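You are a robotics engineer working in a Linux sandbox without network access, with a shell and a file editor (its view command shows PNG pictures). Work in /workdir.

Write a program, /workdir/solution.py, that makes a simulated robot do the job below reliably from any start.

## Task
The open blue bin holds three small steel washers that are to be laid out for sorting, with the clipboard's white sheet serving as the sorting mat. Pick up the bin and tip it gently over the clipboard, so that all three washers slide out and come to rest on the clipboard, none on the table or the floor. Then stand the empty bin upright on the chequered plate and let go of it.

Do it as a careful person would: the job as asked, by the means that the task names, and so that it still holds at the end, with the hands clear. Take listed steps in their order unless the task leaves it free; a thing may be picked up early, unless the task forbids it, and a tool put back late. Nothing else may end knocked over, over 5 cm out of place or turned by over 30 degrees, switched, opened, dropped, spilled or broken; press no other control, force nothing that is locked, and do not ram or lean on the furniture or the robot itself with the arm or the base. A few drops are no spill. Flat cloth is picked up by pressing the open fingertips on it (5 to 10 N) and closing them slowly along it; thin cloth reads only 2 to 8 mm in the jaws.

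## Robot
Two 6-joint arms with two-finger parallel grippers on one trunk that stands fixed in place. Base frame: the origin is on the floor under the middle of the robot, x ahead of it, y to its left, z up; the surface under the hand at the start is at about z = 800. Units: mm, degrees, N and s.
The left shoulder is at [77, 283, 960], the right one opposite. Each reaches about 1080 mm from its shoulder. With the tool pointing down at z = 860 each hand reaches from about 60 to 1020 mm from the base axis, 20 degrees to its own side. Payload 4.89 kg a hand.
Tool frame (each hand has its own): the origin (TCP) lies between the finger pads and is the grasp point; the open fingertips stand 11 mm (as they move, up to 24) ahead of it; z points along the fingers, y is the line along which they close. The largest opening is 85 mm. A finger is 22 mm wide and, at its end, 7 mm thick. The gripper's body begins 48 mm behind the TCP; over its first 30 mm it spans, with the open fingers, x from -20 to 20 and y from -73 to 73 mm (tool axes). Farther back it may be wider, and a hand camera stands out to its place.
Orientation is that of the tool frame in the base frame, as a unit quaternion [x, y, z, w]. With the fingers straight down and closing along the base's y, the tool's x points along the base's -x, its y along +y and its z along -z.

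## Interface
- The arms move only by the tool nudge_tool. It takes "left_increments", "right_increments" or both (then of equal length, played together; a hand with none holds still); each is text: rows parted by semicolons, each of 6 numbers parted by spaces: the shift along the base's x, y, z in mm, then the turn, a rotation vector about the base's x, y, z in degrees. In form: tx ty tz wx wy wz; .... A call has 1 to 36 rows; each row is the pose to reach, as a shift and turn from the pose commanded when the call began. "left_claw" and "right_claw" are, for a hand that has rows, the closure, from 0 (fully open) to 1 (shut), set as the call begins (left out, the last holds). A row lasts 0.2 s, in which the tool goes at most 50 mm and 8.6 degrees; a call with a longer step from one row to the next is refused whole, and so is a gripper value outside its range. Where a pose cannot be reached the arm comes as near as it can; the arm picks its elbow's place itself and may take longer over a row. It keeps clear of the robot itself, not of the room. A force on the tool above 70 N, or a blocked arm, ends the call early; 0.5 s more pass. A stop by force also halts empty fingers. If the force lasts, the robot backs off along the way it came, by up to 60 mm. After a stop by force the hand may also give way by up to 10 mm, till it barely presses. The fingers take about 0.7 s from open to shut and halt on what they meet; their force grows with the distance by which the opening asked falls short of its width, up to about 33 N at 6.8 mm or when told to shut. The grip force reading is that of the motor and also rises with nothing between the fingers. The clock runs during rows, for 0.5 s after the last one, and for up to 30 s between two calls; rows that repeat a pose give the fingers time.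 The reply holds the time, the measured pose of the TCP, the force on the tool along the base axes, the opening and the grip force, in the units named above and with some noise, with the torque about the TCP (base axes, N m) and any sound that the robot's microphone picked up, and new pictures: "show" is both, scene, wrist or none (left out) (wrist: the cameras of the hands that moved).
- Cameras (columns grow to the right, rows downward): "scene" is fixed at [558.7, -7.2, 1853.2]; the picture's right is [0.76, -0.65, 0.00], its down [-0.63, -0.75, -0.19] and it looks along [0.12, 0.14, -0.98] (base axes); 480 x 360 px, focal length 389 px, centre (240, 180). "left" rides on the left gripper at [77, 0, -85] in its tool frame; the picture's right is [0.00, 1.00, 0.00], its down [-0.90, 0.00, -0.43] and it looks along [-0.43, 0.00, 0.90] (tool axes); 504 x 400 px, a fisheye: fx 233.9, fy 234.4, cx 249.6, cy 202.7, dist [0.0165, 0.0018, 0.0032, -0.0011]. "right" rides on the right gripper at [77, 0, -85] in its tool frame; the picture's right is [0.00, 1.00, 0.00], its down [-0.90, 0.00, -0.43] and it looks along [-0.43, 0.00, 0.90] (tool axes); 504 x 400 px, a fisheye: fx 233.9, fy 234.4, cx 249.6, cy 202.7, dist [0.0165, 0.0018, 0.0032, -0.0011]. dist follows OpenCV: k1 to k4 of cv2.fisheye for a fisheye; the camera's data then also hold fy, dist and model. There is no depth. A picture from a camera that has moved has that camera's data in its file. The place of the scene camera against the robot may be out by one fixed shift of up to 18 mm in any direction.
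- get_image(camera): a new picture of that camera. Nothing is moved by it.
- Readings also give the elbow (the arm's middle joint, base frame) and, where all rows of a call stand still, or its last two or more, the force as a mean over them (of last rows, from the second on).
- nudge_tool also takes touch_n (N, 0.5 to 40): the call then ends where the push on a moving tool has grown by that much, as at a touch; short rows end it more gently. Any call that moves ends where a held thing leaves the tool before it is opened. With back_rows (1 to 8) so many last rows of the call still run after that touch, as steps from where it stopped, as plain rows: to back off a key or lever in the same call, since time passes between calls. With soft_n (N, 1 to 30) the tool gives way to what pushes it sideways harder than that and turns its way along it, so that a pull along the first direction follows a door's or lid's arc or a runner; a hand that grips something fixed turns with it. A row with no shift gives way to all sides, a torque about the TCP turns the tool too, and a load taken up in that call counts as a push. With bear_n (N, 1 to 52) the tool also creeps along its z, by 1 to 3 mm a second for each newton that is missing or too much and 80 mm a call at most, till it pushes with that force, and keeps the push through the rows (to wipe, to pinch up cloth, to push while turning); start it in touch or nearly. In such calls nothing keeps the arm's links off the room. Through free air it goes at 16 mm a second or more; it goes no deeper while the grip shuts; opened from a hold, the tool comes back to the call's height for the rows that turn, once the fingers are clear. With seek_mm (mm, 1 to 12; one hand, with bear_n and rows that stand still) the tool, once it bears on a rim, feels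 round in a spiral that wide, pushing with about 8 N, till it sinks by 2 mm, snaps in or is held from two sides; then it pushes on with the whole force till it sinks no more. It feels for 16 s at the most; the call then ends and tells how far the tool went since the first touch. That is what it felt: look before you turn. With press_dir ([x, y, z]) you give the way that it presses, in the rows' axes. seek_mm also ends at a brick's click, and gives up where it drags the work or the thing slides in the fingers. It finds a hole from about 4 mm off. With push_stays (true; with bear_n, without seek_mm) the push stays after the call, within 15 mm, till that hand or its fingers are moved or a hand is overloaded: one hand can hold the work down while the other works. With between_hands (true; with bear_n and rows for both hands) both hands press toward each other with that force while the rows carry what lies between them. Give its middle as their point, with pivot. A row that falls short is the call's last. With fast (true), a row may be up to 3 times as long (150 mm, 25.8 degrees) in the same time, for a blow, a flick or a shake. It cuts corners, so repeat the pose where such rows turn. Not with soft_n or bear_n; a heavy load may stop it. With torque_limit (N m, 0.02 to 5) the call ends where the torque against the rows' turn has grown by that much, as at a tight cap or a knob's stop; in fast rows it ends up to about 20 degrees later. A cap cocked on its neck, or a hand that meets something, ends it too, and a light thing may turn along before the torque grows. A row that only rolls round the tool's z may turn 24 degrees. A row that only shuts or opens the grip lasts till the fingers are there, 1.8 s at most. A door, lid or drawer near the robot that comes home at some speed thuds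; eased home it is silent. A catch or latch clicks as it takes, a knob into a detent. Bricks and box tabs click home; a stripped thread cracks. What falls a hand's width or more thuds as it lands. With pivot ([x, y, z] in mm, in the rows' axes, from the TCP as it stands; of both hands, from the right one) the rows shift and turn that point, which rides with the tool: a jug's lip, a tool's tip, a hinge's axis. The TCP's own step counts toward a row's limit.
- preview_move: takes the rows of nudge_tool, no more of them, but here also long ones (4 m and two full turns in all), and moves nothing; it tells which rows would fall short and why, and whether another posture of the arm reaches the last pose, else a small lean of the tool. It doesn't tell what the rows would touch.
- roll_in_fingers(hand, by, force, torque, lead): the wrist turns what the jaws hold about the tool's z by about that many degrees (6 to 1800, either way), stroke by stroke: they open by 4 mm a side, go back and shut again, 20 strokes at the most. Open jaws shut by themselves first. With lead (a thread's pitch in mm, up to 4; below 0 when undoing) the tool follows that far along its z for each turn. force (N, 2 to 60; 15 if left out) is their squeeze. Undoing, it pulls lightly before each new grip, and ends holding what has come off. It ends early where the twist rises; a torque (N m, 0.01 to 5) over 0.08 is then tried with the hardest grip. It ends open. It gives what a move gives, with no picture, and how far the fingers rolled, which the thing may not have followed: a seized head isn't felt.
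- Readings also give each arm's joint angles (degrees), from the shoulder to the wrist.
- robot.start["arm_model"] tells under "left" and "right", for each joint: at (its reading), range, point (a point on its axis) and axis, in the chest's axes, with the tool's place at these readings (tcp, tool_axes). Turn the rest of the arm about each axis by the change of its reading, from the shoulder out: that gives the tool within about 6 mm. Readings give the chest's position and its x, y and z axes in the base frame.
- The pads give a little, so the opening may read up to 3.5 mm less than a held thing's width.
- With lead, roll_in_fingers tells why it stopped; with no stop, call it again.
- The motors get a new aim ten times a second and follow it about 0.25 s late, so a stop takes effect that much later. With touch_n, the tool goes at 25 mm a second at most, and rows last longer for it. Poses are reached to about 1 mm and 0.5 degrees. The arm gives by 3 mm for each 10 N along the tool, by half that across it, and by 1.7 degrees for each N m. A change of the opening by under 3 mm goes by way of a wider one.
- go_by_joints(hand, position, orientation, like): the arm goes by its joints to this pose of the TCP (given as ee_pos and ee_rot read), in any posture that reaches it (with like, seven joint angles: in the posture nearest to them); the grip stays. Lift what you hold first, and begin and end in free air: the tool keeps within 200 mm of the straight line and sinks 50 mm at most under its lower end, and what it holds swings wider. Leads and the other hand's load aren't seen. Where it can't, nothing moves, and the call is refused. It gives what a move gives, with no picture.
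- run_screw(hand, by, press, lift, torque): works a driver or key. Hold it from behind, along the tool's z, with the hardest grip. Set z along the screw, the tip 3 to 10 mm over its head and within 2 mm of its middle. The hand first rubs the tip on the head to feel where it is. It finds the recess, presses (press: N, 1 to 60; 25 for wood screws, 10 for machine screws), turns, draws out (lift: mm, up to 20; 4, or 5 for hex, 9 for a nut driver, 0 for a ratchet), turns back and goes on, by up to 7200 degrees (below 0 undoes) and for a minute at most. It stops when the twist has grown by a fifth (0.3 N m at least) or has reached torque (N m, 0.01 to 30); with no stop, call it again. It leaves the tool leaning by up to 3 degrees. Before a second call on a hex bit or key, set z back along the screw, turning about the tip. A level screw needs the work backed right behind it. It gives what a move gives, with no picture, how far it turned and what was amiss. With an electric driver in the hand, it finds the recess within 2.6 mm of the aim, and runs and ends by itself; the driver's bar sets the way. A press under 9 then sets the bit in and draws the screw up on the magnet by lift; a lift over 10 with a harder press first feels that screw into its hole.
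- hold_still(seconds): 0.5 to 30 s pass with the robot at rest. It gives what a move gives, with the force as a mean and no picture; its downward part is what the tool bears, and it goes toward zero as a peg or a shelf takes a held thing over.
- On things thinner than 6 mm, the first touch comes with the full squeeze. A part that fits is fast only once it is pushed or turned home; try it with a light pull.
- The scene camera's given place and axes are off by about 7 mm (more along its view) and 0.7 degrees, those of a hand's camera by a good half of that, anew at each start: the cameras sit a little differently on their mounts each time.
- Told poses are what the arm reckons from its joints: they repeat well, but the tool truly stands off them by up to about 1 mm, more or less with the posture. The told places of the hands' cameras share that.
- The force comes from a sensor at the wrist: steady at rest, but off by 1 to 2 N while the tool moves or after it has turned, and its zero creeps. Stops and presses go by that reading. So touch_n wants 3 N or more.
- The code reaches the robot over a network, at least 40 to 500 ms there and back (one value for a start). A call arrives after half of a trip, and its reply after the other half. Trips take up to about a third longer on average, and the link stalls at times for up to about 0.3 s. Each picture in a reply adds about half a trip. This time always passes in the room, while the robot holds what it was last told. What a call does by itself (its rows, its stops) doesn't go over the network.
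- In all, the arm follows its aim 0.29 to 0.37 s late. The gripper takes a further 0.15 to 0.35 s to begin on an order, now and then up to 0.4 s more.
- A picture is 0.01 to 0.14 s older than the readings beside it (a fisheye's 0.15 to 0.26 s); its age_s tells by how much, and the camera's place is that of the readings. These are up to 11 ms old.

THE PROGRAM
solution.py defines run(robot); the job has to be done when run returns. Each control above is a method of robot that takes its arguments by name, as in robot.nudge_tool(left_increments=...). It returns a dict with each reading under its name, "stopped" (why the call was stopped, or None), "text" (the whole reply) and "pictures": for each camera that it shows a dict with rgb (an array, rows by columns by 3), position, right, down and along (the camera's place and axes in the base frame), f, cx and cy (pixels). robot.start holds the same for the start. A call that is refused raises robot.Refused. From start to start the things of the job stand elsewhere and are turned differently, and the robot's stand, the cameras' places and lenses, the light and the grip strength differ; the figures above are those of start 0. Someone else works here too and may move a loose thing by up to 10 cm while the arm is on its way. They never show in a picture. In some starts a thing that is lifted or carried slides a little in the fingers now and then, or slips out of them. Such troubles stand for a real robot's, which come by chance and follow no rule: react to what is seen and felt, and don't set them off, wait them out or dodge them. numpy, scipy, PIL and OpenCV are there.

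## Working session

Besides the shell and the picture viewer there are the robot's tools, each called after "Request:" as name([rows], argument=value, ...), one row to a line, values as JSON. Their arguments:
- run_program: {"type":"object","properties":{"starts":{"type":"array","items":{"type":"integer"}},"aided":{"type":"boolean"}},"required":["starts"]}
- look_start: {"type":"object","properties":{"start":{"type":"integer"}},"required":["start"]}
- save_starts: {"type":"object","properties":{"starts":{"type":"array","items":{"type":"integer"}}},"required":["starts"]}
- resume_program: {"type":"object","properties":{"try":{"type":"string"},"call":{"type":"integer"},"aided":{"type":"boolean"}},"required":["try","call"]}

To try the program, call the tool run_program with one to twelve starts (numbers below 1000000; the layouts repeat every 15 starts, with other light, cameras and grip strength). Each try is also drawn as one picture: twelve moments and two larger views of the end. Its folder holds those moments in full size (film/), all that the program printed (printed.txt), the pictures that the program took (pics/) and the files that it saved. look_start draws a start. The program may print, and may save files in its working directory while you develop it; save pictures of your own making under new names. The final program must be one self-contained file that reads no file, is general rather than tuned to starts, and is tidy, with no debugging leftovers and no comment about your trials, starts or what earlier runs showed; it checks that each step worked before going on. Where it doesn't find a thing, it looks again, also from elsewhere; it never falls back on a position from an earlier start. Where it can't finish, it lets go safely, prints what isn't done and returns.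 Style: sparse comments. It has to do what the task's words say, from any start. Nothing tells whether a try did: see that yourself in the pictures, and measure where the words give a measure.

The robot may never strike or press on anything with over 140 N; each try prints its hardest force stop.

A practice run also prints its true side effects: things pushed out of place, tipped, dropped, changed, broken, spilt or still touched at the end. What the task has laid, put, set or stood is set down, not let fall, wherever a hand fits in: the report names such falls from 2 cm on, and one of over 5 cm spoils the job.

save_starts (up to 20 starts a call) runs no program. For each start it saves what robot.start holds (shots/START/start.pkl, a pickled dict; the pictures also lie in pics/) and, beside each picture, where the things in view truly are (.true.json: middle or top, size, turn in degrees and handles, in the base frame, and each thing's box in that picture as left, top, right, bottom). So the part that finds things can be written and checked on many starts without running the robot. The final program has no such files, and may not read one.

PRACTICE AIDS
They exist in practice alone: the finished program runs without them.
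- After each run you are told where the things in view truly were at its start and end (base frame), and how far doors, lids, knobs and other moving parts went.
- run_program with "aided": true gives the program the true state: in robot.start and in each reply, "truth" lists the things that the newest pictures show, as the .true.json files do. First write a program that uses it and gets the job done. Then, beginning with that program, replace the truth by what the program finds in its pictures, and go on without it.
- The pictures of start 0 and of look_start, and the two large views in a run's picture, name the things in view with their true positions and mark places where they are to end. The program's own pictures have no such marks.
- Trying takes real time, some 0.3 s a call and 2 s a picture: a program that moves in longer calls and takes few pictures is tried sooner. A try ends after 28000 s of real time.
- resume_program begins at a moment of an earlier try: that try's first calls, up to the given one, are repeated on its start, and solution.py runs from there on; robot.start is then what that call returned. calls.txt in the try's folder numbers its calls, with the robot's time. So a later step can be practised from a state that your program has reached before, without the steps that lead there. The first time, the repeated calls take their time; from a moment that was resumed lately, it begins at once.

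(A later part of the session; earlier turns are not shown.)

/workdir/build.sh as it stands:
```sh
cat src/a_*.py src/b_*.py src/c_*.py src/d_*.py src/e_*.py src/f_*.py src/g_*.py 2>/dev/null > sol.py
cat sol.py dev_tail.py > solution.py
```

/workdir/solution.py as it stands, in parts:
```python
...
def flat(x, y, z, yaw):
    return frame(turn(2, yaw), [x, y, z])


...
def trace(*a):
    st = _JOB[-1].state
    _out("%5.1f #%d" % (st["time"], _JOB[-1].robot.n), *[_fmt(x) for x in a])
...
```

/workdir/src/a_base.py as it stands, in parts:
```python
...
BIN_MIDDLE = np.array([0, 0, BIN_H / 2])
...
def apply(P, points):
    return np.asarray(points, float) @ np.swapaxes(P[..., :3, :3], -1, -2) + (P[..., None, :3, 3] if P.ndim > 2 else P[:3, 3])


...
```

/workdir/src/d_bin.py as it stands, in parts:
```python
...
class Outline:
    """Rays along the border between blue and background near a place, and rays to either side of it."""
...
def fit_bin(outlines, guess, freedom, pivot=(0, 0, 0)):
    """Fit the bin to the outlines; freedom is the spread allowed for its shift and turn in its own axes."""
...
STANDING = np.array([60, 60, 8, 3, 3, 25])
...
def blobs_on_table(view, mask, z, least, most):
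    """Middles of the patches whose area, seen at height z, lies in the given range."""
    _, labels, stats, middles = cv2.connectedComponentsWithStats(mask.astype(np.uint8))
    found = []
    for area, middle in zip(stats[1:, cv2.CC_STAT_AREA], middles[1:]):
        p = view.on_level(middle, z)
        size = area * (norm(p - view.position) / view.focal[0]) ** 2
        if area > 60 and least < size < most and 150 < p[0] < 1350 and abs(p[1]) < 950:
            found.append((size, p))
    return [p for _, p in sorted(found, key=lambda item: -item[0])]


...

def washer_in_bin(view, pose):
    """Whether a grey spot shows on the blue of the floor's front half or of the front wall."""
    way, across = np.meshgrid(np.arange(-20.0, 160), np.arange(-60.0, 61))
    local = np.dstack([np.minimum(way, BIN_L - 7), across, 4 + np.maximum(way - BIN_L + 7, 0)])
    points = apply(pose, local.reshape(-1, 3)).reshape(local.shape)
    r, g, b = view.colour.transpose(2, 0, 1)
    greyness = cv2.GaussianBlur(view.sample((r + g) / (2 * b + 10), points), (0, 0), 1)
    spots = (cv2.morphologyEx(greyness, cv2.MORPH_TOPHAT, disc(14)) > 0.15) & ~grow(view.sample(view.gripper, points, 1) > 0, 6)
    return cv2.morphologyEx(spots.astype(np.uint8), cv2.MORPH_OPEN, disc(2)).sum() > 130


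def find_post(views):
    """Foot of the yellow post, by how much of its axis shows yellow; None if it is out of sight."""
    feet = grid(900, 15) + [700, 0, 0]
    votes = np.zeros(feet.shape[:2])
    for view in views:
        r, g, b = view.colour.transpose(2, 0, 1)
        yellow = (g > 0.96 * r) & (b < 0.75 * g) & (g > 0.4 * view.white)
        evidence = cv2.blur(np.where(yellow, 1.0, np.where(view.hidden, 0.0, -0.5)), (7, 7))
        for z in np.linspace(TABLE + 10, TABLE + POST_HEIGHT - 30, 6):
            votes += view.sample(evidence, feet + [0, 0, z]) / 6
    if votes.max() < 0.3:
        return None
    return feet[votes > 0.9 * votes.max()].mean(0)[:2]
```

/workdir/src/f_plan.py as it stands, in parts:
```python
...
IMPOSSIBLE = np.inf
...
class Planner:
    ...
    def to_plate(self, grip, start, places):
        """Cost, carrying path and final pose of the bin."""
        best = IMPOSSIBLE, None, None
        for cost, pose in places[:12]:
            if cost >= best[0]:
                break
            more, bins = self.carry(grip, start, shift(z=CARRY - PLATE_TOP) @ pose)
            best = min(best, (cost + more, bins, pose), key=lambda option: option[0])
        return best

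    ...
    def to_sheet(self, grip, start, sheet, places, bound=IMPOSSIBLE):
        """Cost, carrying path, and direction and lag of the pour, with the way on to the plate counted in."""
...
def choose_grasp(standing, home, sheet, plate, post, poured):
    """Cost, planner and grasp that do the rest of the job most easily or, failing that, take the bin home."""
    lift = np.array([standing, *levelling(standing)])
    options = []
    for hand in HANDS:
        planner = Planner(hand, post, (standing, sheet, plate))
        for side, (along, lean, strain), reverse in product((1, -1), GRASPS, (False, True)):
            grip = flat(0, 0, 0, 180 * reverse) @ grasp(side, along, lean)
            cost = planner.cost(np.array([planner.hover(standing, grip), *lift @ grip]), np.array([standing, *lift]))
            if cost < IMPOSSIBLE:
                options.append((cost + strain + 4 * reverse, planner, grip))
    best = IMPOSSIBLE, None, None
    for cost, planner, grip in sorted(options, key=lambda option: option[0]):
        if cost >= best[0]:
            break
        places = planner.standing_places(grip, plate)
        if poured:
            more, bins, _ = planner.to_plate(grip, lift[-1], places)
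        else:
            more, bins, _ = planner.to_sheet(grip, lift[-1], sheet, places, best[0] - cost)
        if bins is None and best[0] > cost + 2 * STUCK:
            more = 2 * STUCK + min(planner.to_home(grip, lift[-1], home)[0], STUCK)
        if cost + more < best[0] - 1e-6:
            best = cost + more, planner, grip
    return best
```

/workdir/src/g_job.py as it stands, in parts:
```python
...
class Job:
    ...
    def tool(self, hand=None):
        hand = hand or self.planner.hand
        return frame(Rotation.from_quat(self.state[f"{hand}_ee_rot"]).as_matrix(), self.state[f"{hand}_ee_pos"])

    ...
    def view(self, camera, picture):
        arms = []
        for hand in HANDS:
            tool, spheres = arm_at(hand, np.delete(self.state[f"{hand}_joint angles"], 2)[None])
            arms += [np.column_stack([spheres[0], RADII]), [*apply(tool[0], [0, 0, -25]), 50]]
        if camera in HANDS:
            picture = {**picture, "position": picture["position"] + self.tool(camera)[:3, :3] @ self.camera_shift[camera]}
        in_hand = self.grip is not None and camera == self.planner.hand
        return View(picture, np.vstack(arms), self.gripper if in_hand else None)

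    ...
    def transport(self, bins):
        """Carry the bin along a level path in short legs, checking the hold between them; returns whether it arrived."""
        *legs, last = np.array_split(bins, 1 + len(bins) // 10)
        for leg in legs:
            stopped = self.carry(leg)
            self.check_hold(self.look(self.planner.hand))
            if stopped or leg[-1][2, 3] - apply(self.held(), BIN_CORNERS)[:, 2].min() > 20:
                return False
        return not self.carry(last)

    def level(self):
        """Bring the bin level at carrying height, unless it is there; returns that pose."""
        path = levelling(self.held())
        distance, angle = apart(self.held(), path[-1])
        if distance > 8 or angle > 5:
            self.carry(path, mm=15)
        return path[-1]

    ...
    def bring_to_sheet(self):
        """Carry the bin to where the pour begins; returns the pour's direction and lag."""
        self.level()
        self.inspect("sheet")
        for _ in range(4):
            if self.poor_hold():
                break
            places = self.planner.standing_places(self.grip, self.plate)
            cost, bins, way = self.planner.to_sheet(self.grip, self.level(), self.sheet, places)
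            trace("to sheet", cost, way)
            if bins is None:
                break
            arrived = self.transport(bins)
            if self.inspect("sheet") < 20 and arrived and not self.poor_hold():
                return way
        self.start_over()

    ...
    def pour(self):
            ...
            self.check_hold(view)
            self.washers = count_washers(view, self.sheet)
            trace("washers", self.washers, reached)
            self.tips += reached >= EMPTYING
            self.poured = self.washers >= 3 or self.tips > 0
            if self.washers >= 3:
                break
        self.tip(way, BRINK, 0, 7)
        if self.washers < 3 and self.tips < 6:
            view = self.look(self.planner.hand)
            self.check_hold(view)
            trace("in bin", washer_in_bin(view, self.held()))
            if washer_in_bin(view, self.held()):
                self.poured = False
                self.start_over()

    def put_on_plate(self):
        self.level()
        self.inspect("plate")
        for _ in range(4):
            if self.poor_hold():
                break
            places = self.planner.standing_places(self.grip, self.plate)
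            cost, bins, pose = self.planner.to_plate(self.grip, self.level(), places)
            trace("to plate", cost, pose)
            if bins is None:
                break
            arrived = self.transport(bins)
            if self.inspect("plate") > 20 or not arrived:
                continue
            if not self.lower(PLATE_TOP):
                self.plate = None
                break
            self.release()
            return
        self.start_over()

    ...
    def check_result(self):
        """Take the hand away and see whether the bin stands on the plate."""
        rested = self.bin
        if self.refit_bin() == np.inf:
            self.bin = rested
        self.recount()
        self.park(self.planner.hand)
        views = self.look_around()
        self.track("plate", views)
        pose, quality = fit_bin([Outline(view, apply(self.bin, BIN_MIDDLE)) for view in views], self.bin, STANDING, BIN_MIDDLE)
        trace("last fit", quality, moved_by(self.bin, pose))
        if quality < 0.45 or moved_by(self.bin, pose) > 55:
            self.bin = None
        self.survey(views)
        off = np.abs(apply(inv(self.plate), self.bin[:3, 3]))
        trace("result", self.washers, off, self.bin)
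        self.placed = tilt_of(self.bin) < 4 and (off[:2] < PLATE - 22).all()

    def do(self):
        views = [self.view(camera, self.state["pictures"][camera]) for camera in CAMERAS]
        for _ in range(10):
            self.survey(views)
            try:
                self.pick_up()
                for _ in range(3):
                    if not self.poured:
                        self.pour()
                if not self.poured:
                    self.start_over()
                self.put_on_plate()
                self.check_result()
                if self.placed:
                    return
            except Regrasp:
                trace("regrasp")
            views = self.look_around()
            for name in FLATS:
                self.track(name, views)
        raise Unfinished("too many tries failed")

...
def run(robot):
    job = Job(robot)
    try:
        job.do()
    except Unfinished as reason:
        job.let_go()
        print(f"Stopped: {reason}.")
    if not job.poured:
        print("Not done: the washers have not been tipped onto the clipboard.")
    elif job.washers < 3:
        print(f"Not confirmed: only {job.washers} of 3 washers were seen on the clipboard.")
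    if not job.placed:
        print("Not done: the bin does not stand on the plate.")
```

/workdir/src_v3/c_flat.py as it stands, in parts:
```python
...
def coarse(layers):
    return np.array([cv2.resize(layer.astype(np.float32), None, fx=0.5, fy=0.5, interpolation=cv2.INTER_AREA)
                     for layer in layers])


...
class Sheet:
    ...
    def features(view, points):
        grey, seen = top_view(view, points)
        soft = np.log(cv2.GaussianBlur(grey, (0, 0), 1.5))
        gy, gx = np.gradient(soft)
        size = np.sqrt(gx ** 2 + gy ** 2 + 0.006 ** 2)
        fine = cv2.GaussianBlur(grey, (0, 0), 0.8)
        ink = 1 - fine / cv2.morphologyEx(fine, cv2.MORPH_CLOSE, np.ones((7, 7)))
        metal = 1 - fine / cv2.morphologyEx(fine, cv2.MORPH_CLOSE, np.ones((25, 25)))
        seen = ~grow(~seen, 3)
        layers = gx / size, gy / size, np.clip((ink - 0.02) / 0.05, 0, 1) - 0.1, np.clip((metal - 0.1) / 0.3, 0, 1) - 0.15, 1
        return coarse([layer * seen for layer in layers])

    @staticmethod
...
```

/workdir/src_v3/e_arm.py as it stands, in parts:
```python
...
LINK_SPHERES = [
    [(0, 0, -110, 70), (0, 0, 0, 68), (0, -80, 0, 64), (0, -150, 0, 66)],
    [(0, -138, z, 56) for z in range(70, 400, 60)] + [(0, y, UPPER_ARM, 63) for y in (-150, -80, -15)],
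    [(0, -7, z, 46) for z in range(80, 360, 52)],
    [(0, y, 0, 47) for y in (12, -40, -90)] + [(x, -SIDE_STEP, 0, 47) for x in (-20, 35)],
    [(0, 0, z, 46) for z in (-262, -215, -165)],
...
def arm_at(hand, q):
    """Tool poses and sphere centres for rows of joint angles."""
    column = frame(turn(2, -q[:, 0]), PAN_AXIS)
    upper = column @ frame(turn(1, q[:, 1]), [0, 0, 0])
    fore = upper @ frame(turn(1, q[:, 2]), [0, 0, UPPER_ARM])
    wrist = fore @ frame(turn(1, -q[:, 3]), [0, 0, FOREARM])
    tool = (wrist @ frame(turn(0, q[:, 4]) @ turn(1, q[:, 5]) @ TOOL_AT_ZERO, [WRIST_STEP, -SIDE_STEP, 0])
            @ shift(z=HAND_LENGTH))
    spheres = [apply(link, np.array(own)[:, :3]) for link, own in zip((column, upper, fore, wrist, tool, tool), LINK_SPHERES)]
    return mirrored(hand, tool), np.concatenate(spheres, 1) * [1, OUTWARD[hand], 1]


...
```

View /workdir/v/m.png

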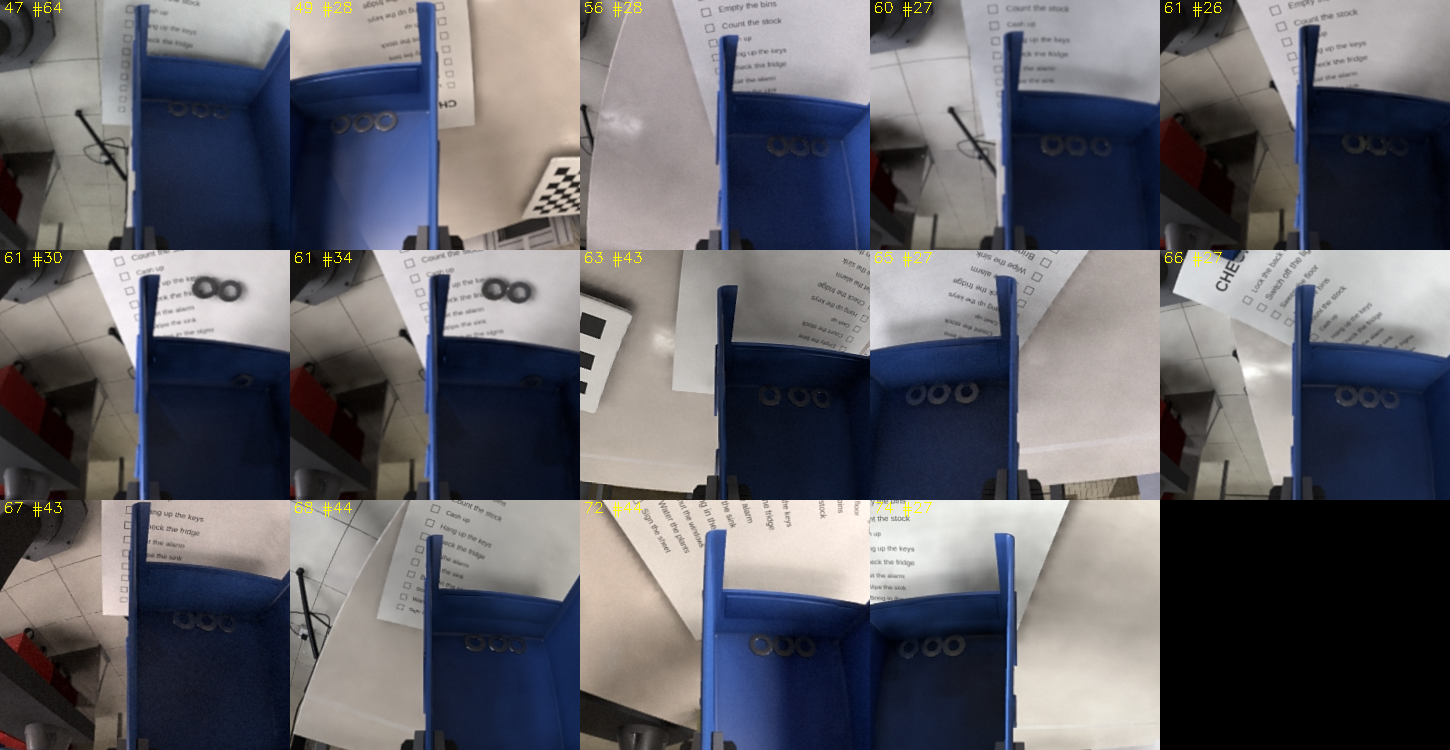

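```bash
cd /workdir && python3 - <<'E'
def sub(f,a,b):
    s=open(f).read(); assert s.count(a)==1,(f,a,s.count(a)); open(f,'w').write(s.replace(a,b))
g='src/g_job.py';p='src/f_plan.py';d='src/d_bin.py'
s=open(d).read();s=s[:s.index('def washer_in_bin')]+s[s.index('def find_post'):];open(d,'w').write(s)
s=open(g).read();s=s[:s.index('        if self.washers < 3 and self.tips < 6')]+s[s.index('\n    def put_on_plate'):];open(g,'w').write(s)
sub(g,'''                self.check_result()
                if self.placed:
                    return
''','''                self.check_result()
                self.poured = self.washers >= 3 or self.tips > 3  # else a washer may have stayed in the bin
                if self.placed and self.poured:
                    return
''')
sub(g,'''        for _ in range(10):
''','''        for _ in range(16):
''')
sub(g,'''    if not job.poured:
        print("Not done: the washers have not been tipped onto the clipboard.")
    elif job.washers < 3:
        print(f"Not confirmed: only {job.washers} of 3 washers were seen on the clipboard.")
''','''    if job.washers < 3:
        print(f"Not done: only {job.washers} of the 3 washers were seen on the clipboard.")
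''')
E
python3 hook.py "{61:('leftover',100),76+1:('leftover',95),53:('count',0)}"; sed -n '/def pour(/,/def recount/p' src/g_job.py
```

```text
[61, 77, 53]
    def pour(self):
        """One try at tipping the washers out; it is broken off if the sheet moves or the hold grows poor."""
        way = self.bring_to_sheet()
        for first, last in ((0, 40), (40, BRINK)):
            stopped = self.tip(way, first, last, 4, touch_n=8)
            if self.inspect("sheet") > 20 or stopped:
                return
            if self.slid(32, 25) or self.steepest(way, last, EMPTYING) < EMPTYING:
                self.start_over()
        for wanted in (119, 125):
            self.tip(way, BRINK, self.steepest(way, BRINK, wanted), 2, dwell=4, touch_n=8)
            self.check_hold(self.look(self.planner.hand))
            reached = tilt_of(self.held())
            self.tip(way, reached, BRINK, 5, lift=12)
            view = self.look(self.planner.hand)
            self.check_hold(view)
            self.washers = count_washers(view, self.sheet)
            trace("washers", self.washers, reached)
            self.tips += reached >= EMPTYING
            self.poured = self.washers >= 3 or self.tips > 0
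            if self.washers >= 3:
                break
        self.tip(way, BRINK, 0, 7)

    def put_on_plate(self):
        self.level()
        self.inspect("plate")
        for _ in range(4):
            if self.poor_hold():
                break
            places = self.planner.standing_places(self.grip, self.plate)
            cost, bins, pose = self.planner.to_plate(self.grip, self.level(), places)
            trace("to plate", cost, pose)
            if bins is None:
                break
            arrived = self.transport(bins)
            if self.inspect("plate") > 20 or not arrived:
                continue
            if not self.lower(PLATE_TOP):
                self.plate = None
                break
            self.release()
            return
        self.start_over()

    def recount(self):
```

Request:
run_program(starts=[61,77], aided=true)

```text
start 61: the program ran to its end; ended at 161 s after 113 calls; force stops 0; side effects: none; picture: runs/022_start61/film.png
truly, at the start (base frame, mm): parts bin middle [730.0, -271.0, 862.0], turned 90.0 degrees; clipboard middle [581.0, 13.0, 809.0], turned 0.0 degrees; washer middle [745.0, -291.0, 805.0], turned -90.0 degrees; washer middle [730.0, -251.0, 805.0], turned -90.0 degrees; washer middle [710.0, -281.0, 805.0], turned -90.0 degrees; chequered calibration plate middle [914.0, 101.0, 810.0], turned -26.0 degrees
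truly, at the end (base frame, mm): parts bin middle [911.0, 99.0, 882.0], turned -175.0 degrees; clipboard middle [581.0, 13.0, 809.0], turned 0.0 degrees; washer middle [624.0, 11.0, 806.0], turned 167.0 degrees; washer middle [602.0, 10.0, 807.0], turned 176.0 degrees; washer middle [594.0, -25.0, 806.0], turned -30.0 degrees; chequered calibration plate middle [914.0, 101.0, 810.0], turned -26.0 degrees; camera swivel middle [530.0, -681.0, 1404.0], turned to -0.0 degrees (shut -75.0, open 30.0); depth camera middle [549.0, -670.0, 1475.0], turned to 20.0 degrees (shut 0.0, open 35.0); upper clamp knob middle [589.0, -646.0, 1109.0], turned to 0.0 degrees (shut 0.0, open 180.0); capture button middle [605.0, -659.0, 1513.0], slid to -0.0 (shut 0.0, open 3.0)
truly, parts that move: camera swivel turns from -75 (shut) to 30 (open) degrees: -0 at the start, -0 to -0 on the way, -0 at the end; depth camera turns from 0 (shut) to 35 (open) degrees: 20 at the start, 20 to 20 on the way, 20 at the end; upper clamp knob turns from 0 (shut) to 180 (open) degrees: 0 at the start, 0 to 0 on the way, 0 at the end; capture button slides from 0 (shut) to 3 (open) mm: -0 at the start, -0 to -0 on the way, -0 at the end

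start 77: the program ran to its end; ended at 180 s after 120 calls; force stops 0; side effects: none; picture: runs/022_start77/film.png
truly, at the start (base frame, mm): parts bin middle [780.0, -39.0, 862.0], turned 90.0 degrees; clipboard middle [626.0, 208.0, 809.0], turned -3.0 degrees; washer middle [795.0, -59.0, 805.0], turned -90.0 degrees; washer middle [780.0, -19.0, 805.0], turned -90.0 degrees; washer middle [760.0, -49.0, 805.0], turned -90.0 degrees; chequered calibration plate middle [1116.0, 286.0, 810.0], turned 80.0 degrees
truly, at the end (base frame, mm): parts bin middle [1110.0, 286.0, 882.0], turned 126.0 degrees; clipboard middle [626.0, 208.0, 809.0], turned -3.0 degrees; washer middle [652.0, 182.0, 806.0], turned 80.0 degrees; washer middle [654.0, 203.0, 808.0], turned 143.0 degrees; washer middle [669.0, 215.0, 808.0], turned -106.0 degrees; chequered calibration plate middle [1116.0, 286.0, 810.0], turned 80.0 degrees; camera swivel middle [580.0, -681.0, 1404.0], turned to -0.0 degrees (shut -75.0, open 30.0); depth camera middle [599.0, -670.0, 1475.0], turned to 20.0 degrees (shut 0.0, open 35.0); upper clamp knob middle [639.0, -645.0, 1109.0], turned to 0.0 degrees (shut 0.0, open 180.0)
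truly, parts that move: camera swivel turns from -75 (shut) to 30 (open) degrees: -0 at the start, -0 to -0 on the way, -0 at the end; depth camera turns from 0 (shut) to 35 (open) degrees: 20 at the start, 20 to 20 on the way, 20 at the end; upper clamp knob turns from 0 (shut) to 180 (open) degrees: 0 at the start, 0 to 0 on the way, 0 at the end
```

```bash
cd /workdir; python3 summ.py 022; grep -E "washers|recount|result" runs/022_start*/trace.txt | cut -c1-150
```

```text
022_start61 down T 0.91 z894.70 w1/100 w1/100 low T 822.6 W1 down T 4.00 z913.90 w3/119 low T 818.1 W3
022_start77 down T 1.77 z894.20 [t91 x+0 z+1 r+4] w0/91 w0/95 low T 820.1 W0 down T -0.54 z914.30 w3/118 low T 820.0 W3
runs/022_start61/trace.txt: 47.4 #30 washers 1 99.91
runs/022_start61/trace.txt: 54.4 #34 washers 1 99.72
runs/022_start61/trace.txt: 76.5 #52 recount 20 1
runs/022_start61/trace.txt: 80.4 #56 recount 0 1
runs/022_start61/trace.txt: 85.6 #60 recount 40 1
runs/022_start61/trace.txt: 90.5 #64 result 1 [1.9, 1.0, 2.0] <919 98 822.0 y65.7 t0.9 r-0.9>
runs/022_start61/trace.txt:136.6 #95 washers 3 118.65
runs/022_start61/trace.txt:160.2 #113 result 3 [0.3, 0.8, 2.9] <910 99 817.1 y95.3 t0.5 r-0.3>
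runs/022_start77/trace.txt: 52.6 #31 washers 0 90.99
runs/022_start77/trace.txt: 59.4 #35 washers 0 94.54
runs/022_start77/trace.txt: 87.2 #55 recount 20 0
runs/022_start77/trace.txt: 91.0 #59 recount 0 0
runs/022_start77/trace.txt: 96.1 #63 recount 40 0
runs/022_start77/trace.txt:101.1 #67 result 0 [4.8, 0.7, 2.0] <1125 291 822.0 y36.8 t2.0 r-1.4>
runs/022_start77/trace.txt:150.6 #100 washers 3 118.31
runs/022_start77/trace.txt:179.1 #120 result 3 [4.4, 1.7, 1.2] <1115 283 821.2 y36.5 t3.1 r-1.7>
```

```bash
cd /workdir && sed -i 's/tilt_of(self.bin) < 4 and/tilt_of(self.bin) < 8 and/' src/g_job.py && cat > final.py <<'E'
import glob,re,ast
parts=[open(f).read().strip('\n') for f in sorted(glob.glob('src/[a-g]_*.py'))]
lines='\n\n\n'.join(parts).split('\n')
out=[]
for i,l in enumerate(lines):
    if l.strip().startswith('trace('):
        if lines[i-1].rstrip().endswith(':') and len(lines[i+1])-len(lines[i+1].lstrip())<len(l)-len(l.lstrip()):
            if lines[i-1].strip().startswith('except'): out.append(l[:len(l)-len(l.lstrip())]+'pass')
            else: out.pop()
        continue
    out.append(l)
src='\n'.join(out)+'\n'
open('solution.py','w').write(src)
tree=ast.parse(src)
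names=[n.id for n in ast.walk(tree) if isinstance(n,ast.Name) and isinstance(n.ctx,ast.Load)]+[n.attr for n in ast.walk(tree) if isinstance(n,ast.Attribute) and isinstance(n.ctx,ast.Load)]
for n in ast.walk(tree):
    if isinstance(n,(ast.FunctionDef,ast.ClassDef)) and n.name not in names and n.name not in('run','__init__'): print('unused def',n.name)
    if isinstance(n,ast.Attribute) and isinstance(n.ctx,ast.Store) and n.attr not in names: print('unused attr',n.attr)
    if isinstance(n,ast.FunctionDef):
        loads={m.id for m in ast.walk(n) if isinstance(m,ast.Name) and isinstance(m.ctx,ast.Load)}
        for m in ast.walk(n):
            if isinstance(m,ast.Name) and isinstance(m.ctx,ast.Store) and m.id not in loads and m.id!='_': print('unused local',n.name,m.id)
        for a in n.args.args:
            if a.arg not in loads and a.arg!='self': print('unused arg',n.name,a.arg)
for n in tree.body:
    if isinstance(n,ast.Assign):
        for m in ast.walk(n):
            if isinstance(m,ast.Name) and isinstance(m.ctx,ast.Store) and m.id not in names: print('unused global',m.id)
for i,l in enumerate(out,1):
    if len(l)>120: print('long',i,len(l),l.strip()[:70])
print(len(out),'lines; trace' ,'trace' in src, 'truth' in src, 'open(' in src)
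E
python3 final.py
```

```text
unused local blobs_on_table labels
unused local bring_to_sheet cost
unused local put_on_plate cost
unused local put_on_plate pose
unused global _
long 62 126 return np.asarray(points, float) @ np.swapaxes(P[..., :3, :3], -1, -2)
long 229 125 layers = gx / size, gy / size, np.clip((ink - 0.02) / 0.05, 0, 1) - 0.
long 509 126 spheres = [apply(link, np.array(own)[:, :3]) for link, own in zip((col
long 830 122 picture = {**picture, "position": picture["position"] + self.tool(came
long 1001 121 """Carry the bin along a level path in short legs, checking the hold b
long 1145 127 pose, quality = fit_bin([Outline(view, apply(self.bin, BIN_MIDDLE)) fo
1195 lines; trace False False False
```

```bash
cd /workdir && python3 - <<'E'
def sub(f,a,b):
    s=open(f).read(); assert s.count(a)==1,(f,a,s.count(a)); open(f,'w').write(s.replace(a,b))
g='src/g_job.py';p='src/f_plan.py';d='src/d_bin.py'
sub('src/a_base.py','''    return np.asarray(points, float) @ np.swapaxes(P[..., :3, :3], -1, -2) + (P[..., None, :3, 3] if P.ndim > 2 else P[:3, 3])
''','''    origin = P[..., None, :3, 3] if P.ndim > 2 else P[:3, 3]
    return np.asarray(points, float) @ np.swapaxes(P[..., :3, :3], -1, -2) + origin
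''')
sub('src/c_flat.py','''        layers = gx / size, gy / size, np.clip((ink - 0.02) / 0.05, 0, 1) - 0.1, np.clip((metal - 0.1) / 0.3, 0, 1) - 0.15, 1
        return coarse([layer * seen for layer in layers])
''','''        ink, metal = np.clip((ink - 0.02) / 0.05, 0, 1) - 0.1, np.clip((metal - 0.1) / 0.3, 0, 1) - 0.15
        return coarse([layer * seen for layer in (gx / size, gy / size, ink, metal, 1)])
''')
sub('src/e_arm.py','''    spheres = [apply(link, np.array(own)[:, :3]) for link, own in zip((column, upper, fore, wrist, tool, tool), LINK_SPHERES)]
''','''    links = column, upper, fore, wrist, tool, tool
    spheres = [apply(link, np.array(own)[:, :3]) for link, own in zip(links, LINK_SPHERES)]
''')
sub(d,'''    _, labels, stats, middles =''','''    _, _, stats, middles =''')
sub(g,'''            picture = {**picture, "position": picture["position"] + self.tool(camera)[:3, :3] @ self.camera_shift[camera]}
''','''            correction = self.tool(camera)[:3, :3] @ self.camera_shift[camera]
            picture = {**picture, "position": picture["position"] + correction}
''')
sub(g,'''"""Carry the bin along a level path in short legs, checking the hold between them; returns whether it arrived."""''','''"""Carry the bin in short legs, checking the hold between them; returns whether it arrived."""''')
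sub(g,'''        pose, quality = fit_bin([Outline(view, apply(self.bin, BIN_MIDDLE)) for view in views], self.bin, STANDING, BIN_MIDDLE)
''','''        outlines = [Outline(view, apply(self.bin, BIN_MIDDLE)) for view in views]
        pose, quality = fit_bin(outlines, self.bin, STANDING, BIN_MIDDLE)
''')
sub(g,'''            cost, bins, way = self.planner.to_sheet(self.grip, self.level(), self.sheet, places)
            trace("to sheet", cost, way)''','''            _, bins, way = self.planner.to_sheet(self.grip, self.level(), self.sheet, places)
            trace("to sheet", _, way)''')
sub(g,'''            cost, bins, pose = self.planner.to_plate(self.grip, self.level(), places)
            trace("to plate", cost, pose)''','''            _, bins = self.planner.to_plate(self.grip, self.level(), places)
            trace("to plate", _, None if bins is None else bins[-1])''')
sub(p,'''        """Cost, carrying path and final pose of the bin."""
        best = IMPOSSIBLE, None, None
''','''        """Cost and carrying path to above the best of these places."""
        best = IMPOSSIBLE, None
''')
sub(p,'''(cost + more, bins, pose), key''','''(cost + more, bins), key''')
sub(p,'''            more, bins, _ = planner.to_plate(''','''            more, bins = planner.to_plate(''')
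E
python3 final.py; sed -n '/^class Unfinished/,$p' solution.py
```

```text
unused global _
1199 lines; trace False False False
class Unfinished(Exception):
    """The job cannot go on."""


class Regrasp(Exception):
    """The hand is empty; the bin has to be looked for and picked up anew."""


CAMERAS = ("scene", *HANDS)
AJAR = 0.4
BRINK, EMPTYING = 76, 114  # tilts at which the front wall still holds the washers back, and lets them go
SURE = 0.25  # score of a flat thing that is seen beyond doubt


class Job:
    def __init__(self, robot):
        self.robot, self.state = robot, robot.start
        self.bin = self.sheet = self.plate = self.post = self.home = self.tipped_yaw = None
        self.planner = self.grip = self.first_grip = self.gripper = None
        self.camera_shift = {hand: np.zeros(3) for hand in HANDS}
        self.poured = self.placed = False
        self.washers = self.tips = 0

    # Motion

    def tool(self, hand=None):
        hand = hand or self.planner.hand
        return frame(Rotation.from_quat(self.state[f"{hand}_ee_rot"]).as_matrix(), self.state[f"{hand}_ee_pos"])

    def gap(self):
        return self.state[f"{self.planner.hand}_finger_gap"]

    def holding(self):
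        return 1 < self.gap() < 12

    def follow(self, poses, hand=None, mm=35.0, degrees=6.0, claw=None, **guards):
        """Move through the poses; returns why the move ended early, or None."""
        hand = hand or self.planner.hand
        path = [self.tool(hand)]
        for pose in poses:
            path.extend(line(path[-1], pose, mm, degrees))
        path = path[1:]
        while path:
            start, rows = self.tool(hand), []
            while path and len(rows) < 36 and norm(rotvec(start, path[0])) < 172:
                goal = path.pop(0)
                rows.append(" ".join(f"{v:.2f}" for v in (*goal[:3, 3] - start[:3, 3], *rotvec(start, goal))))
            order = {f"{hand}_increments": "; ".join(rows), **({} if claw is None else {f"{hand}_claw": claw})}
            try:
                self.state = self.robot.nudge_tool(**order, **guards)
            except self.robot.Refused as refusal:
                return f"refused: {refusal}"
            if self.state["stopped"]:
                return self.state["stopped"]
            distance, angle = apart(self.tool(hand), goal)
            if distance > 10 or angle > 5:
                return "fell short"
        return None

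    def set_claw(self, closure):
        self.follow([self.tool()] * 4, claw=closure)

    def travel(self, planner, goal, claw=None):
        """Take an empty hand to a pose through free air; while no way is clear, draw it up and in."""
        for spare in (2, 1, 0):
            start = self.tool(planner.hand)
            cost, path = planner.free_move(start, goal, self.bin)
            if cost < IMPOSSIBLE or not spare:
                return self.follow(path, planner.hand, 45, 8, claw)
            self.follow([shift(*40 * planner.inward(start) + [0, 0, 60]) @ start], planner.hand, claw=claw)

    def park(self, hand):
        goal = arm_at(hand, PARKED[None])[0][0]
        known = [pose for pose in (self.bin, self.sheet, self.plate, goal) if pose is not None]
        for _ in range(3):
            if apart(self.tool(hand), goal)[0] < 15 or not self.travel(Planner(hand, self.post, known), goal):
                return
        raise Unfinished(f"the {hand} hand could not be moved out of the way")

    # Seeing

    def view(self, camera, picture):
        arms = []
        for hand in HANDS:
            tool, spheres = arm_at(hand, np.delete(self.state[f"{hand}_joint angles"], 2)[None])
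            arms += [np.column_stack([spheres[0], RADII]), [*apply(tool[0], [0, 0, -25]), 50]]
        if camera in HANDS:
            correction = self.tool(camera)[:3, :3] @ self.camera_shift[camera]
            picture = {**picture, "position": picture["position"] + correction}
        in_hand = self.grip is not None and camera == self.planner.hand
        return View(picture, np.vstack(arms), self.gripper if in_hand else None)

    def look(self, camera):
        return self.view(camera, self.robot.get_image(camera=camera)["pictures"][camera])

    def look_around(self):
        return [self.look(camera) for camera in CAMERAS]

    def survey(self, views):
        """Find what is missing; where something stays unseen, look again from elsewhere."""
        for outlook in (None, (15, 620, 330), (-25, 700, 230), "last"):
            if self.bin is None:
                pose, quality = find_bin(views, self.tipped_yaw)
                self.bin = pose if quality > 0.45 else None
            for name, kind in FLATS.items():
                if getattr(self, name) is None:
                    score, pose = find_flat(kind, views)
                    setattr(self, name, pose if score > SURE else None)
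            if self.post is None:
                self.post = find_post(views)
            missing = [name for name in ("bin", *FLATS) if getattr(self, name) is None]
            if not missing:
                return
            if outlook == "last":
                raise Unfinished("could not find the " + " or the ".join(missing))
            for hand in HANDS:
                if outlook is None:
                    self.park(hand)
                else:
                    yaw, x, y = np.multiply(outlook, [OUTWARD[hand], 1, OUTWARD[hand]])
                    self.follow([frame(turn(2, yaw) @ turn(1, -20) @ DOWN, [x, y, 1230])], hand)
            views = self.look_around()

    def track(self, name, views):
        """Update the pose of the sheet or the plate, or forget it if in doubt; returns how far it has moved."""
        kind, old = FLATS[name], getattr(self, name)
        if old is None:
            return np.inf
        stayed, pose = refine_flat(kind, views, old, 12)
        moved, elsewhere = find_flat(kind, views, old[:2, 3], 112)
        if moved > stayed + 0.12:
            pose = elsewhere if moved > SURE else None
        elif stayed < SURE:
            pose = old if stayed > -0.2 else None
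        setattr(self, name, pose)
        return np.inf if pose is None else moved_by(old, pose, kind.period)

    def refit_bin(self):
        """Refit the resting bin from the hand's camera; returns how far it was from where it was thought to be."""
        old = self.bin
        outline = Outline(self.look(self.planner.hand), apply(old, BIN_MIDDLE), 300)
        pose, quality = fit_bin([outline], old, STANDING if tilt_of(old) < 45 else ON_END, BIN_MIDDLE)
        if quality < 0.45:
            self.bin = None
            return np.inf
        self.bin = pose
        return moved_by(old, pose)

    def held(self):
        return self.tool() @ inv(self.grip)

    def check_hold(self, view):
        """Measure anew how the bin sits in the fingers."""
        expected, pivot = self.held(), self.grip[:3, 3]
        outlines = [Outline(view, apply(expected, BIN_MIDDLE), 400)]
        pose, quality = fit_bin(outlines, expected, IN_FINGERS, pivot)
        if quality < 0.6:
            for angle in (-40, -20, 20, 40):
                R = turn(1, angle)
                retry = fit_bin(outlines, expected @ frame(R, pivot - R @ pivot), IN_FINGERS, pivot)
                pose, quality = max((pose, quality), retry, key=lambda fit: fit[1])
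        if quality > 0.4:
            self.grip = inv(pose) @ self.tool()
        if quality < 0.6 or apart(pose, expected)[0] > 20:
            self.carry([self.held()])  # reads the fingers afresh

    def over_home(self):
        return moved_by(self.home, flat(*self.held()[:2, 3], TABLE, yaw_of(self.held()))) < 45

    def slid(self, mm, degrees):
        return self.grip[2, 3] - self.first_grip[2, 3] > mm or apart(self.grip, self.first_grip)[1] > degrees

    def poor_hold(self):
        """Whether the bin had better be gripped anew; sooner where it can be set down at once."""
        return self.slid(13, 10) if self.over_home() else not self.poured and self.slid(24, 20)

    def inspect(self, name):
        """Check the hold, and return how far the sheet or the plate has moved."""
        views = self.look_around()
        self.check_hold(views[CAMERAS.index(self.planner.hand)])
        distance = self.track(name, views)
        if distance == np.inf:
            self.start_over()
        return distance

    # Handling the bin

    def plan_grasp(self):
        """Choose the hand and the grasp; if they cannot end the job, turn the bin's home so that others can."""
        def plan(standing):
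            return choose_grasp(standing, self.home, self.sheet, self.plate, self.post, self.poured)

        if self.home is None:
            self.home = flat(*self.bin[:2, 3], TABLE, yaw_of(self.bin))
        cost, planner, grip = plan(self.bin)
        if cost >= STUCK:
            turned = (self.home @ flat(0, 0, 0, angle) for angle in sorted(range(-180, 180, 45), key=abs))
            better = next((pose for pose in turned if plan(pose)[0] < STUCK), None)
            if better is not None:
                self.home = better
                cost, planner, grip = plan(self.bin)
            elif self.poured or cost >= 2 * STUCK:
                raise Unfinished("the bin cannot be brought to the " + ("plate" if self.poured else "clipboard"))
        if planner is None:
            raise Unfinished("no grasp of the bin is within reach")
        return planner, grip

    def pick_up(self):
        planner, grip = self.plan_grasp()
        self.planner, self.placed = planner, False
        self.park(other(planner.hand))
        if self.travel(planner, planner.hover(self.bin, grip), AJAR):
            raise Regrasp
        off = self.refit_bin()
        if off > 30:
            raise Regrasp
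        upright = tilt_of(self.bin) < 45
        path = [planner.hover(self.bin, grip), *(self.bin @ shift(z=z) @ grip for z in (16, -22 if upright else 4))]
        if off > 8:
            self.follow(path[:1], mm=20)
        touched = self.follow(path[1:], mm=5, touch_n=4)
        short = (inv(self.bin) @ self.tool())[2, 3] - grip[2, 3]
        if short > 22 or self.refit_bin() > 12:
            self.follow(path[:1])
            raise Regrasp

        self.set_claw(1.0)
        view, tool = self.look(planner.hand), self.tool()
        seen, quality = fit_bin([Outline(view, apply(self.bin, BIN_MIDDLE), 400)], self.bin, IN_FINGERS, grip[:3, 3])
        if quality < 0.45 or not self.holding():
            self.set_claw(AJAR)
            self.follow(path[:1])
            self.bin = None
            raise Regrasp
        # The fingers and the palm tell where the wall and the rim are, and so how far the camera is off.
        self.grip = inv(seen) @ tool
        self.grip[1, 3] = grip[1, 3]
        if touched and tilt_of(seen) < 3:
            self.grip[2, 3] = np.median([self.grip[2, 3], grip[2, 3], tool[2, 3] - TABLE])
        self.camera_shift[planner.hand] += (inv(self.grip) @ inv(seen) @ tool)[:3, 3]
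        self.first_grip, self.gripper, self.bin = self.grip, view.gripper, None

    def carry(self, bins, mm=45.0, degrees=8.0, **guards):
        """Move the held bin through the poses; if it falls, get clear of it."""
        stopped = self.follow(np.asarray(bins) @ self.grip, mm=mm, degrees=degrees, **guards)
        if self.gap() >= 12:
            self.set_claw(1.0)
        if not self.holding():
            self.bin, self.grip = self.held(), None
            self.tipped_yaw = yaw_of(self.bin)
            if self.gap() >= 12:
                self.set_claw(AJAR)
            self.follow([shift(*70 * self.bin[:3, 2] + [0, 0, 30]) @ self.tool()], mm=15)
            self.park(self.planner.hand)
            self.bin = None
            raise Regrasp
        return stopped

    def transport(self, bins):
        """Carry the bin in short legs, checking the hold between them; returns whether it arrived."""
        *legs, last = np.array_split(bins, 1 + len(bins) // 10)
        for leg in legs:
            stopped = self.carry(leg)
            self.check_hold(self.look(self.planner.hand))
            if stopped or leg[-1][2, 3] - apply(self.held(), BIN_CORNERS)[:, 2].min() > 20:
                return False
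        return not self.carry(last)

    def level(self):
        """Bring the bin level at carrying height, unless it is there; returns that pose."""
        path = levelling(self.held())
        distance, angle = apart(self.held(), path[-1])
        if distance > 8 or angle > 5:
            self.carry(path, mm=15)
        return path[-1]

    def lower(self, surface):
        """Lower the bin, level, till it touches a surface at about that height; returns whether it did."""
        for _ in range(2):
            pose, lowest = levelling(self.held())[-1], apply(self.held(), BIN_CORNERS)[:, 2].min()
            path = [shift(z=height - CARRY) @ pose for height in (min(lowest, CARRY), surface - 12)]
            touched = self.carry(path, mm=4, degrees=2, touch_n=4)
            if not touched or self.held()[2, 3] < surface + 12:
                break
        return bool(touched)

    def release(self):
        self.bin, grip, self.grip = self.held(), self.grip, None
        self.set_claw(AJAR)
        self.follow([self.planner.hover(self.bin, grip)], mm=15)

    def set_aside(self):
        """Stand the bin at its home and let go."""
        if tilt_of(self.held()) > 20:
            self.level()
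        for _ in range(3):
            bins = None if self.over_home() else self.planner.to_home(self.grip, self.level(), self.home)[1]
            if bins is None:
                break
            arrived = self.transport(bins)
            self.check_hold(self.look(self.planner.hand))
            if arrived:
                break
        self.lower(TABLE)
        self.release()

    def start_over(self):
        self.set_aside()
        raise Regrasp

    # Steps of the job

    def bring_to_sheet(self):
        """Carry the bin to where the pour begins; returns the pour's direction and lag."""
        self.level()
        self.inspect("sheet")
        for _ in range(4):
            if self.poor_hold():
                break
            places = self.planner.standing_places(self.grip, self.plate)
            _, bins, way = self.planner.to_sheet(self.grip, self.level(), self.sheet, places)
            if bins is None:
                break
            arrived = self.transport(bins)
            if self.inspect("sheet") < 20 and arrived and not self.poor_hold():
                return way
        self.start_over()

    def tip(self, way, first, last, step, lift=0.0, dwell=0, **guards):
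        tilts = [*np.linspace(first, last, 2 + int(abs(last - first) / step))[1:], *[last] * dwell]
        return self.carry(shift(z=lift) @ pouring(self.sheet, *way, tilts), mm=30, **guards)

    def steepest(self, way, first, wanted):
        """The steepest tilt, up to the wanted one, that the arm can give the bin as it is now held."""
        for last in range(wanted, first, -1):
            bins = pouring(self.sheet, *way, np.linspace(first, last, 9))
            if self.planner.cost(bins @ self.grip, bins) < IMPOSSIBLE:
                return last
        return first

    def pour(self):
        """One try at tipping the washers out; it is broken off if the sheet moves or the hold grows poor."""
        way = self.bring_to_sheet()
        for first, last in ((0, 40), (40, BRINK)):
            stopped = self.tip(way, first, last, 4, touch_n=8)
            if self.inspect("sheet") > 20 or stopped:
                return
            if self.slid(32, 25) or self.steepest(way, last, EMPTYING) < EMPTYING:
                self.start_over()
        for wanted in (119, 125):
            self.tip(way, BRINK, self.steepest(way, BRINK, wanted), 2, dwell=4, touch_n=8)
            self.check_hold(self.look(self.planner.hand))
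            reached = tilt_of(self.held())
            self.tip(way, reached, BRINK, 5, lift=12)
            view = self.look(self.planner.hand)
            self.check_hold(view)
            self.washers = count_washers(view, self.sheet)
            self.tips += reached >= EMPTYING
            self.poured = self.washers >= 3 or self.tips > 0
            if self.washers >= 3:
                break
        self.tip(way, BRINK, 0, 7)

    def put_on_plate(self):
        self.level()
        self.inspect("plate")
        for _ in range(4):
            if self.poor_hold():
                break
            places = self.planner.standing_places(self.grip, self.plate)
            _, bins = self.planner.to_plate(self.grip, self.level(), places)
            if bins is None:
                break
            arrived = self.transport(bins)
            if self.inspect("plate") > 20 or not arrived:
                continue
            if not self.lower(PLATE_TOP):
                self.plate = None
                break
            self.release()
            return
        self.start_over()

    def recount(self):
        """While washers are missing, look for them from above, at changing angles against the glare."""
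        for lean in (20, 0, 40):
            if self.washers >= 3 or self.sheet is None:
                return
            pose = self.planner.overlook(self.sheet, lean)
            if self.planner.free_move(self.tool(), pose, self.bin)[0] < 3 and not self.travel(self.planner, pose):
                views = self.look_around()
                if self.track("sheet", views) < np.inf:
                    self.washers = max(self.washers, count_washers(views[CAMERAS.index(self.planner.hand)], self.sheet))

    def check_result(self):
        """Take the hand away and see whether the bin stands on the plate."""
        rested = self.bin
        if self.refit_bin() == np.inf:
            self.bin = rested
        self.recount()
        self.park(self.planner.hand)
        views = self.look_around()
        self.track("plate", views)
        outlines = [Outline(view, apply(self.bin, BIN_MIDDLE)) for view in views]
        pose, quality = fit_bin(outlines, self.bin, STANDING, BIN_MIDDLE)
        if quality < 0.45 or moved_by(self.bin, pose) > 55:
            self.bin = None
        self.survey(views)
        off = np.abs(apply(inv(self.plate), self.bin[:3, 3]))
        self.placed = tilt_of(self.bin) < 8 and (off[:2] < PLATE - 22).all()

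    def do(self):
        views = [self.view(camera, self.state["pictures"][camera]) for camera in CAMERAS]
        for _ in range(16):
            self.survey(views)
            try:
                self.pick_up()
                for _ in range(3):
                    if not self.poured:
                        self.pour()
                if not self.poured:
                    self.start_over()
                self.put_on_plate()
                self.check_result()
                self.poured = self.washers >= 3 or self.tips > 3  # else a washer may have stayed in the bin
                if self.placed and self.poured:
                    return
            except Regrasp:
                pass
            views = self.look_around()
            for name in FLATS:
                self.track(name, views)
        raise Unfinished("too many tries failed")

    def let_go(self):
        try:
            if self.grip is not None:
                self.set_aside()
            if self.planner is not None:
                self.park(self.planner.hand)
        except (Regrasp, Unfinished):
            pass


def run(robot):
    job = Job(robot)
    try:
        job.do()
    except Unfinished as reason:
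        job.let_go()
        print(f"Stopped: {reason}.")
    if job.washers < 3:
        print(f"Not done: only {job.washers} of the 3 washers were seen on the clipboard.")
    if not job.placed:
        print("Not done: the bin does not stand on the plate.")
```

```bash
cd /workdir && python3 - <<'E'
def sub(f,a,b):
    s=open(f).read(); assert s.count(a)==1,(f,a,s.count(a)); open(f,'w').write(s.replace(a,b))
g='src/g_job.py'
sub(g,'''        if self.home is None:
            self.home = flat(''','''        if self.first_grip is None:
            self.home = flat(''')
sub(g,'''            except Regrasp:
                trace("regrasp")
            views''','''            except Regrasp:
                trace("regrasp")
            views''')
E
sh build.sh; python3 final.py; cp solution.py final_v1.py; python3 -c "import solution"
```

```text
unused global _
1199 lines; trace False False False
```

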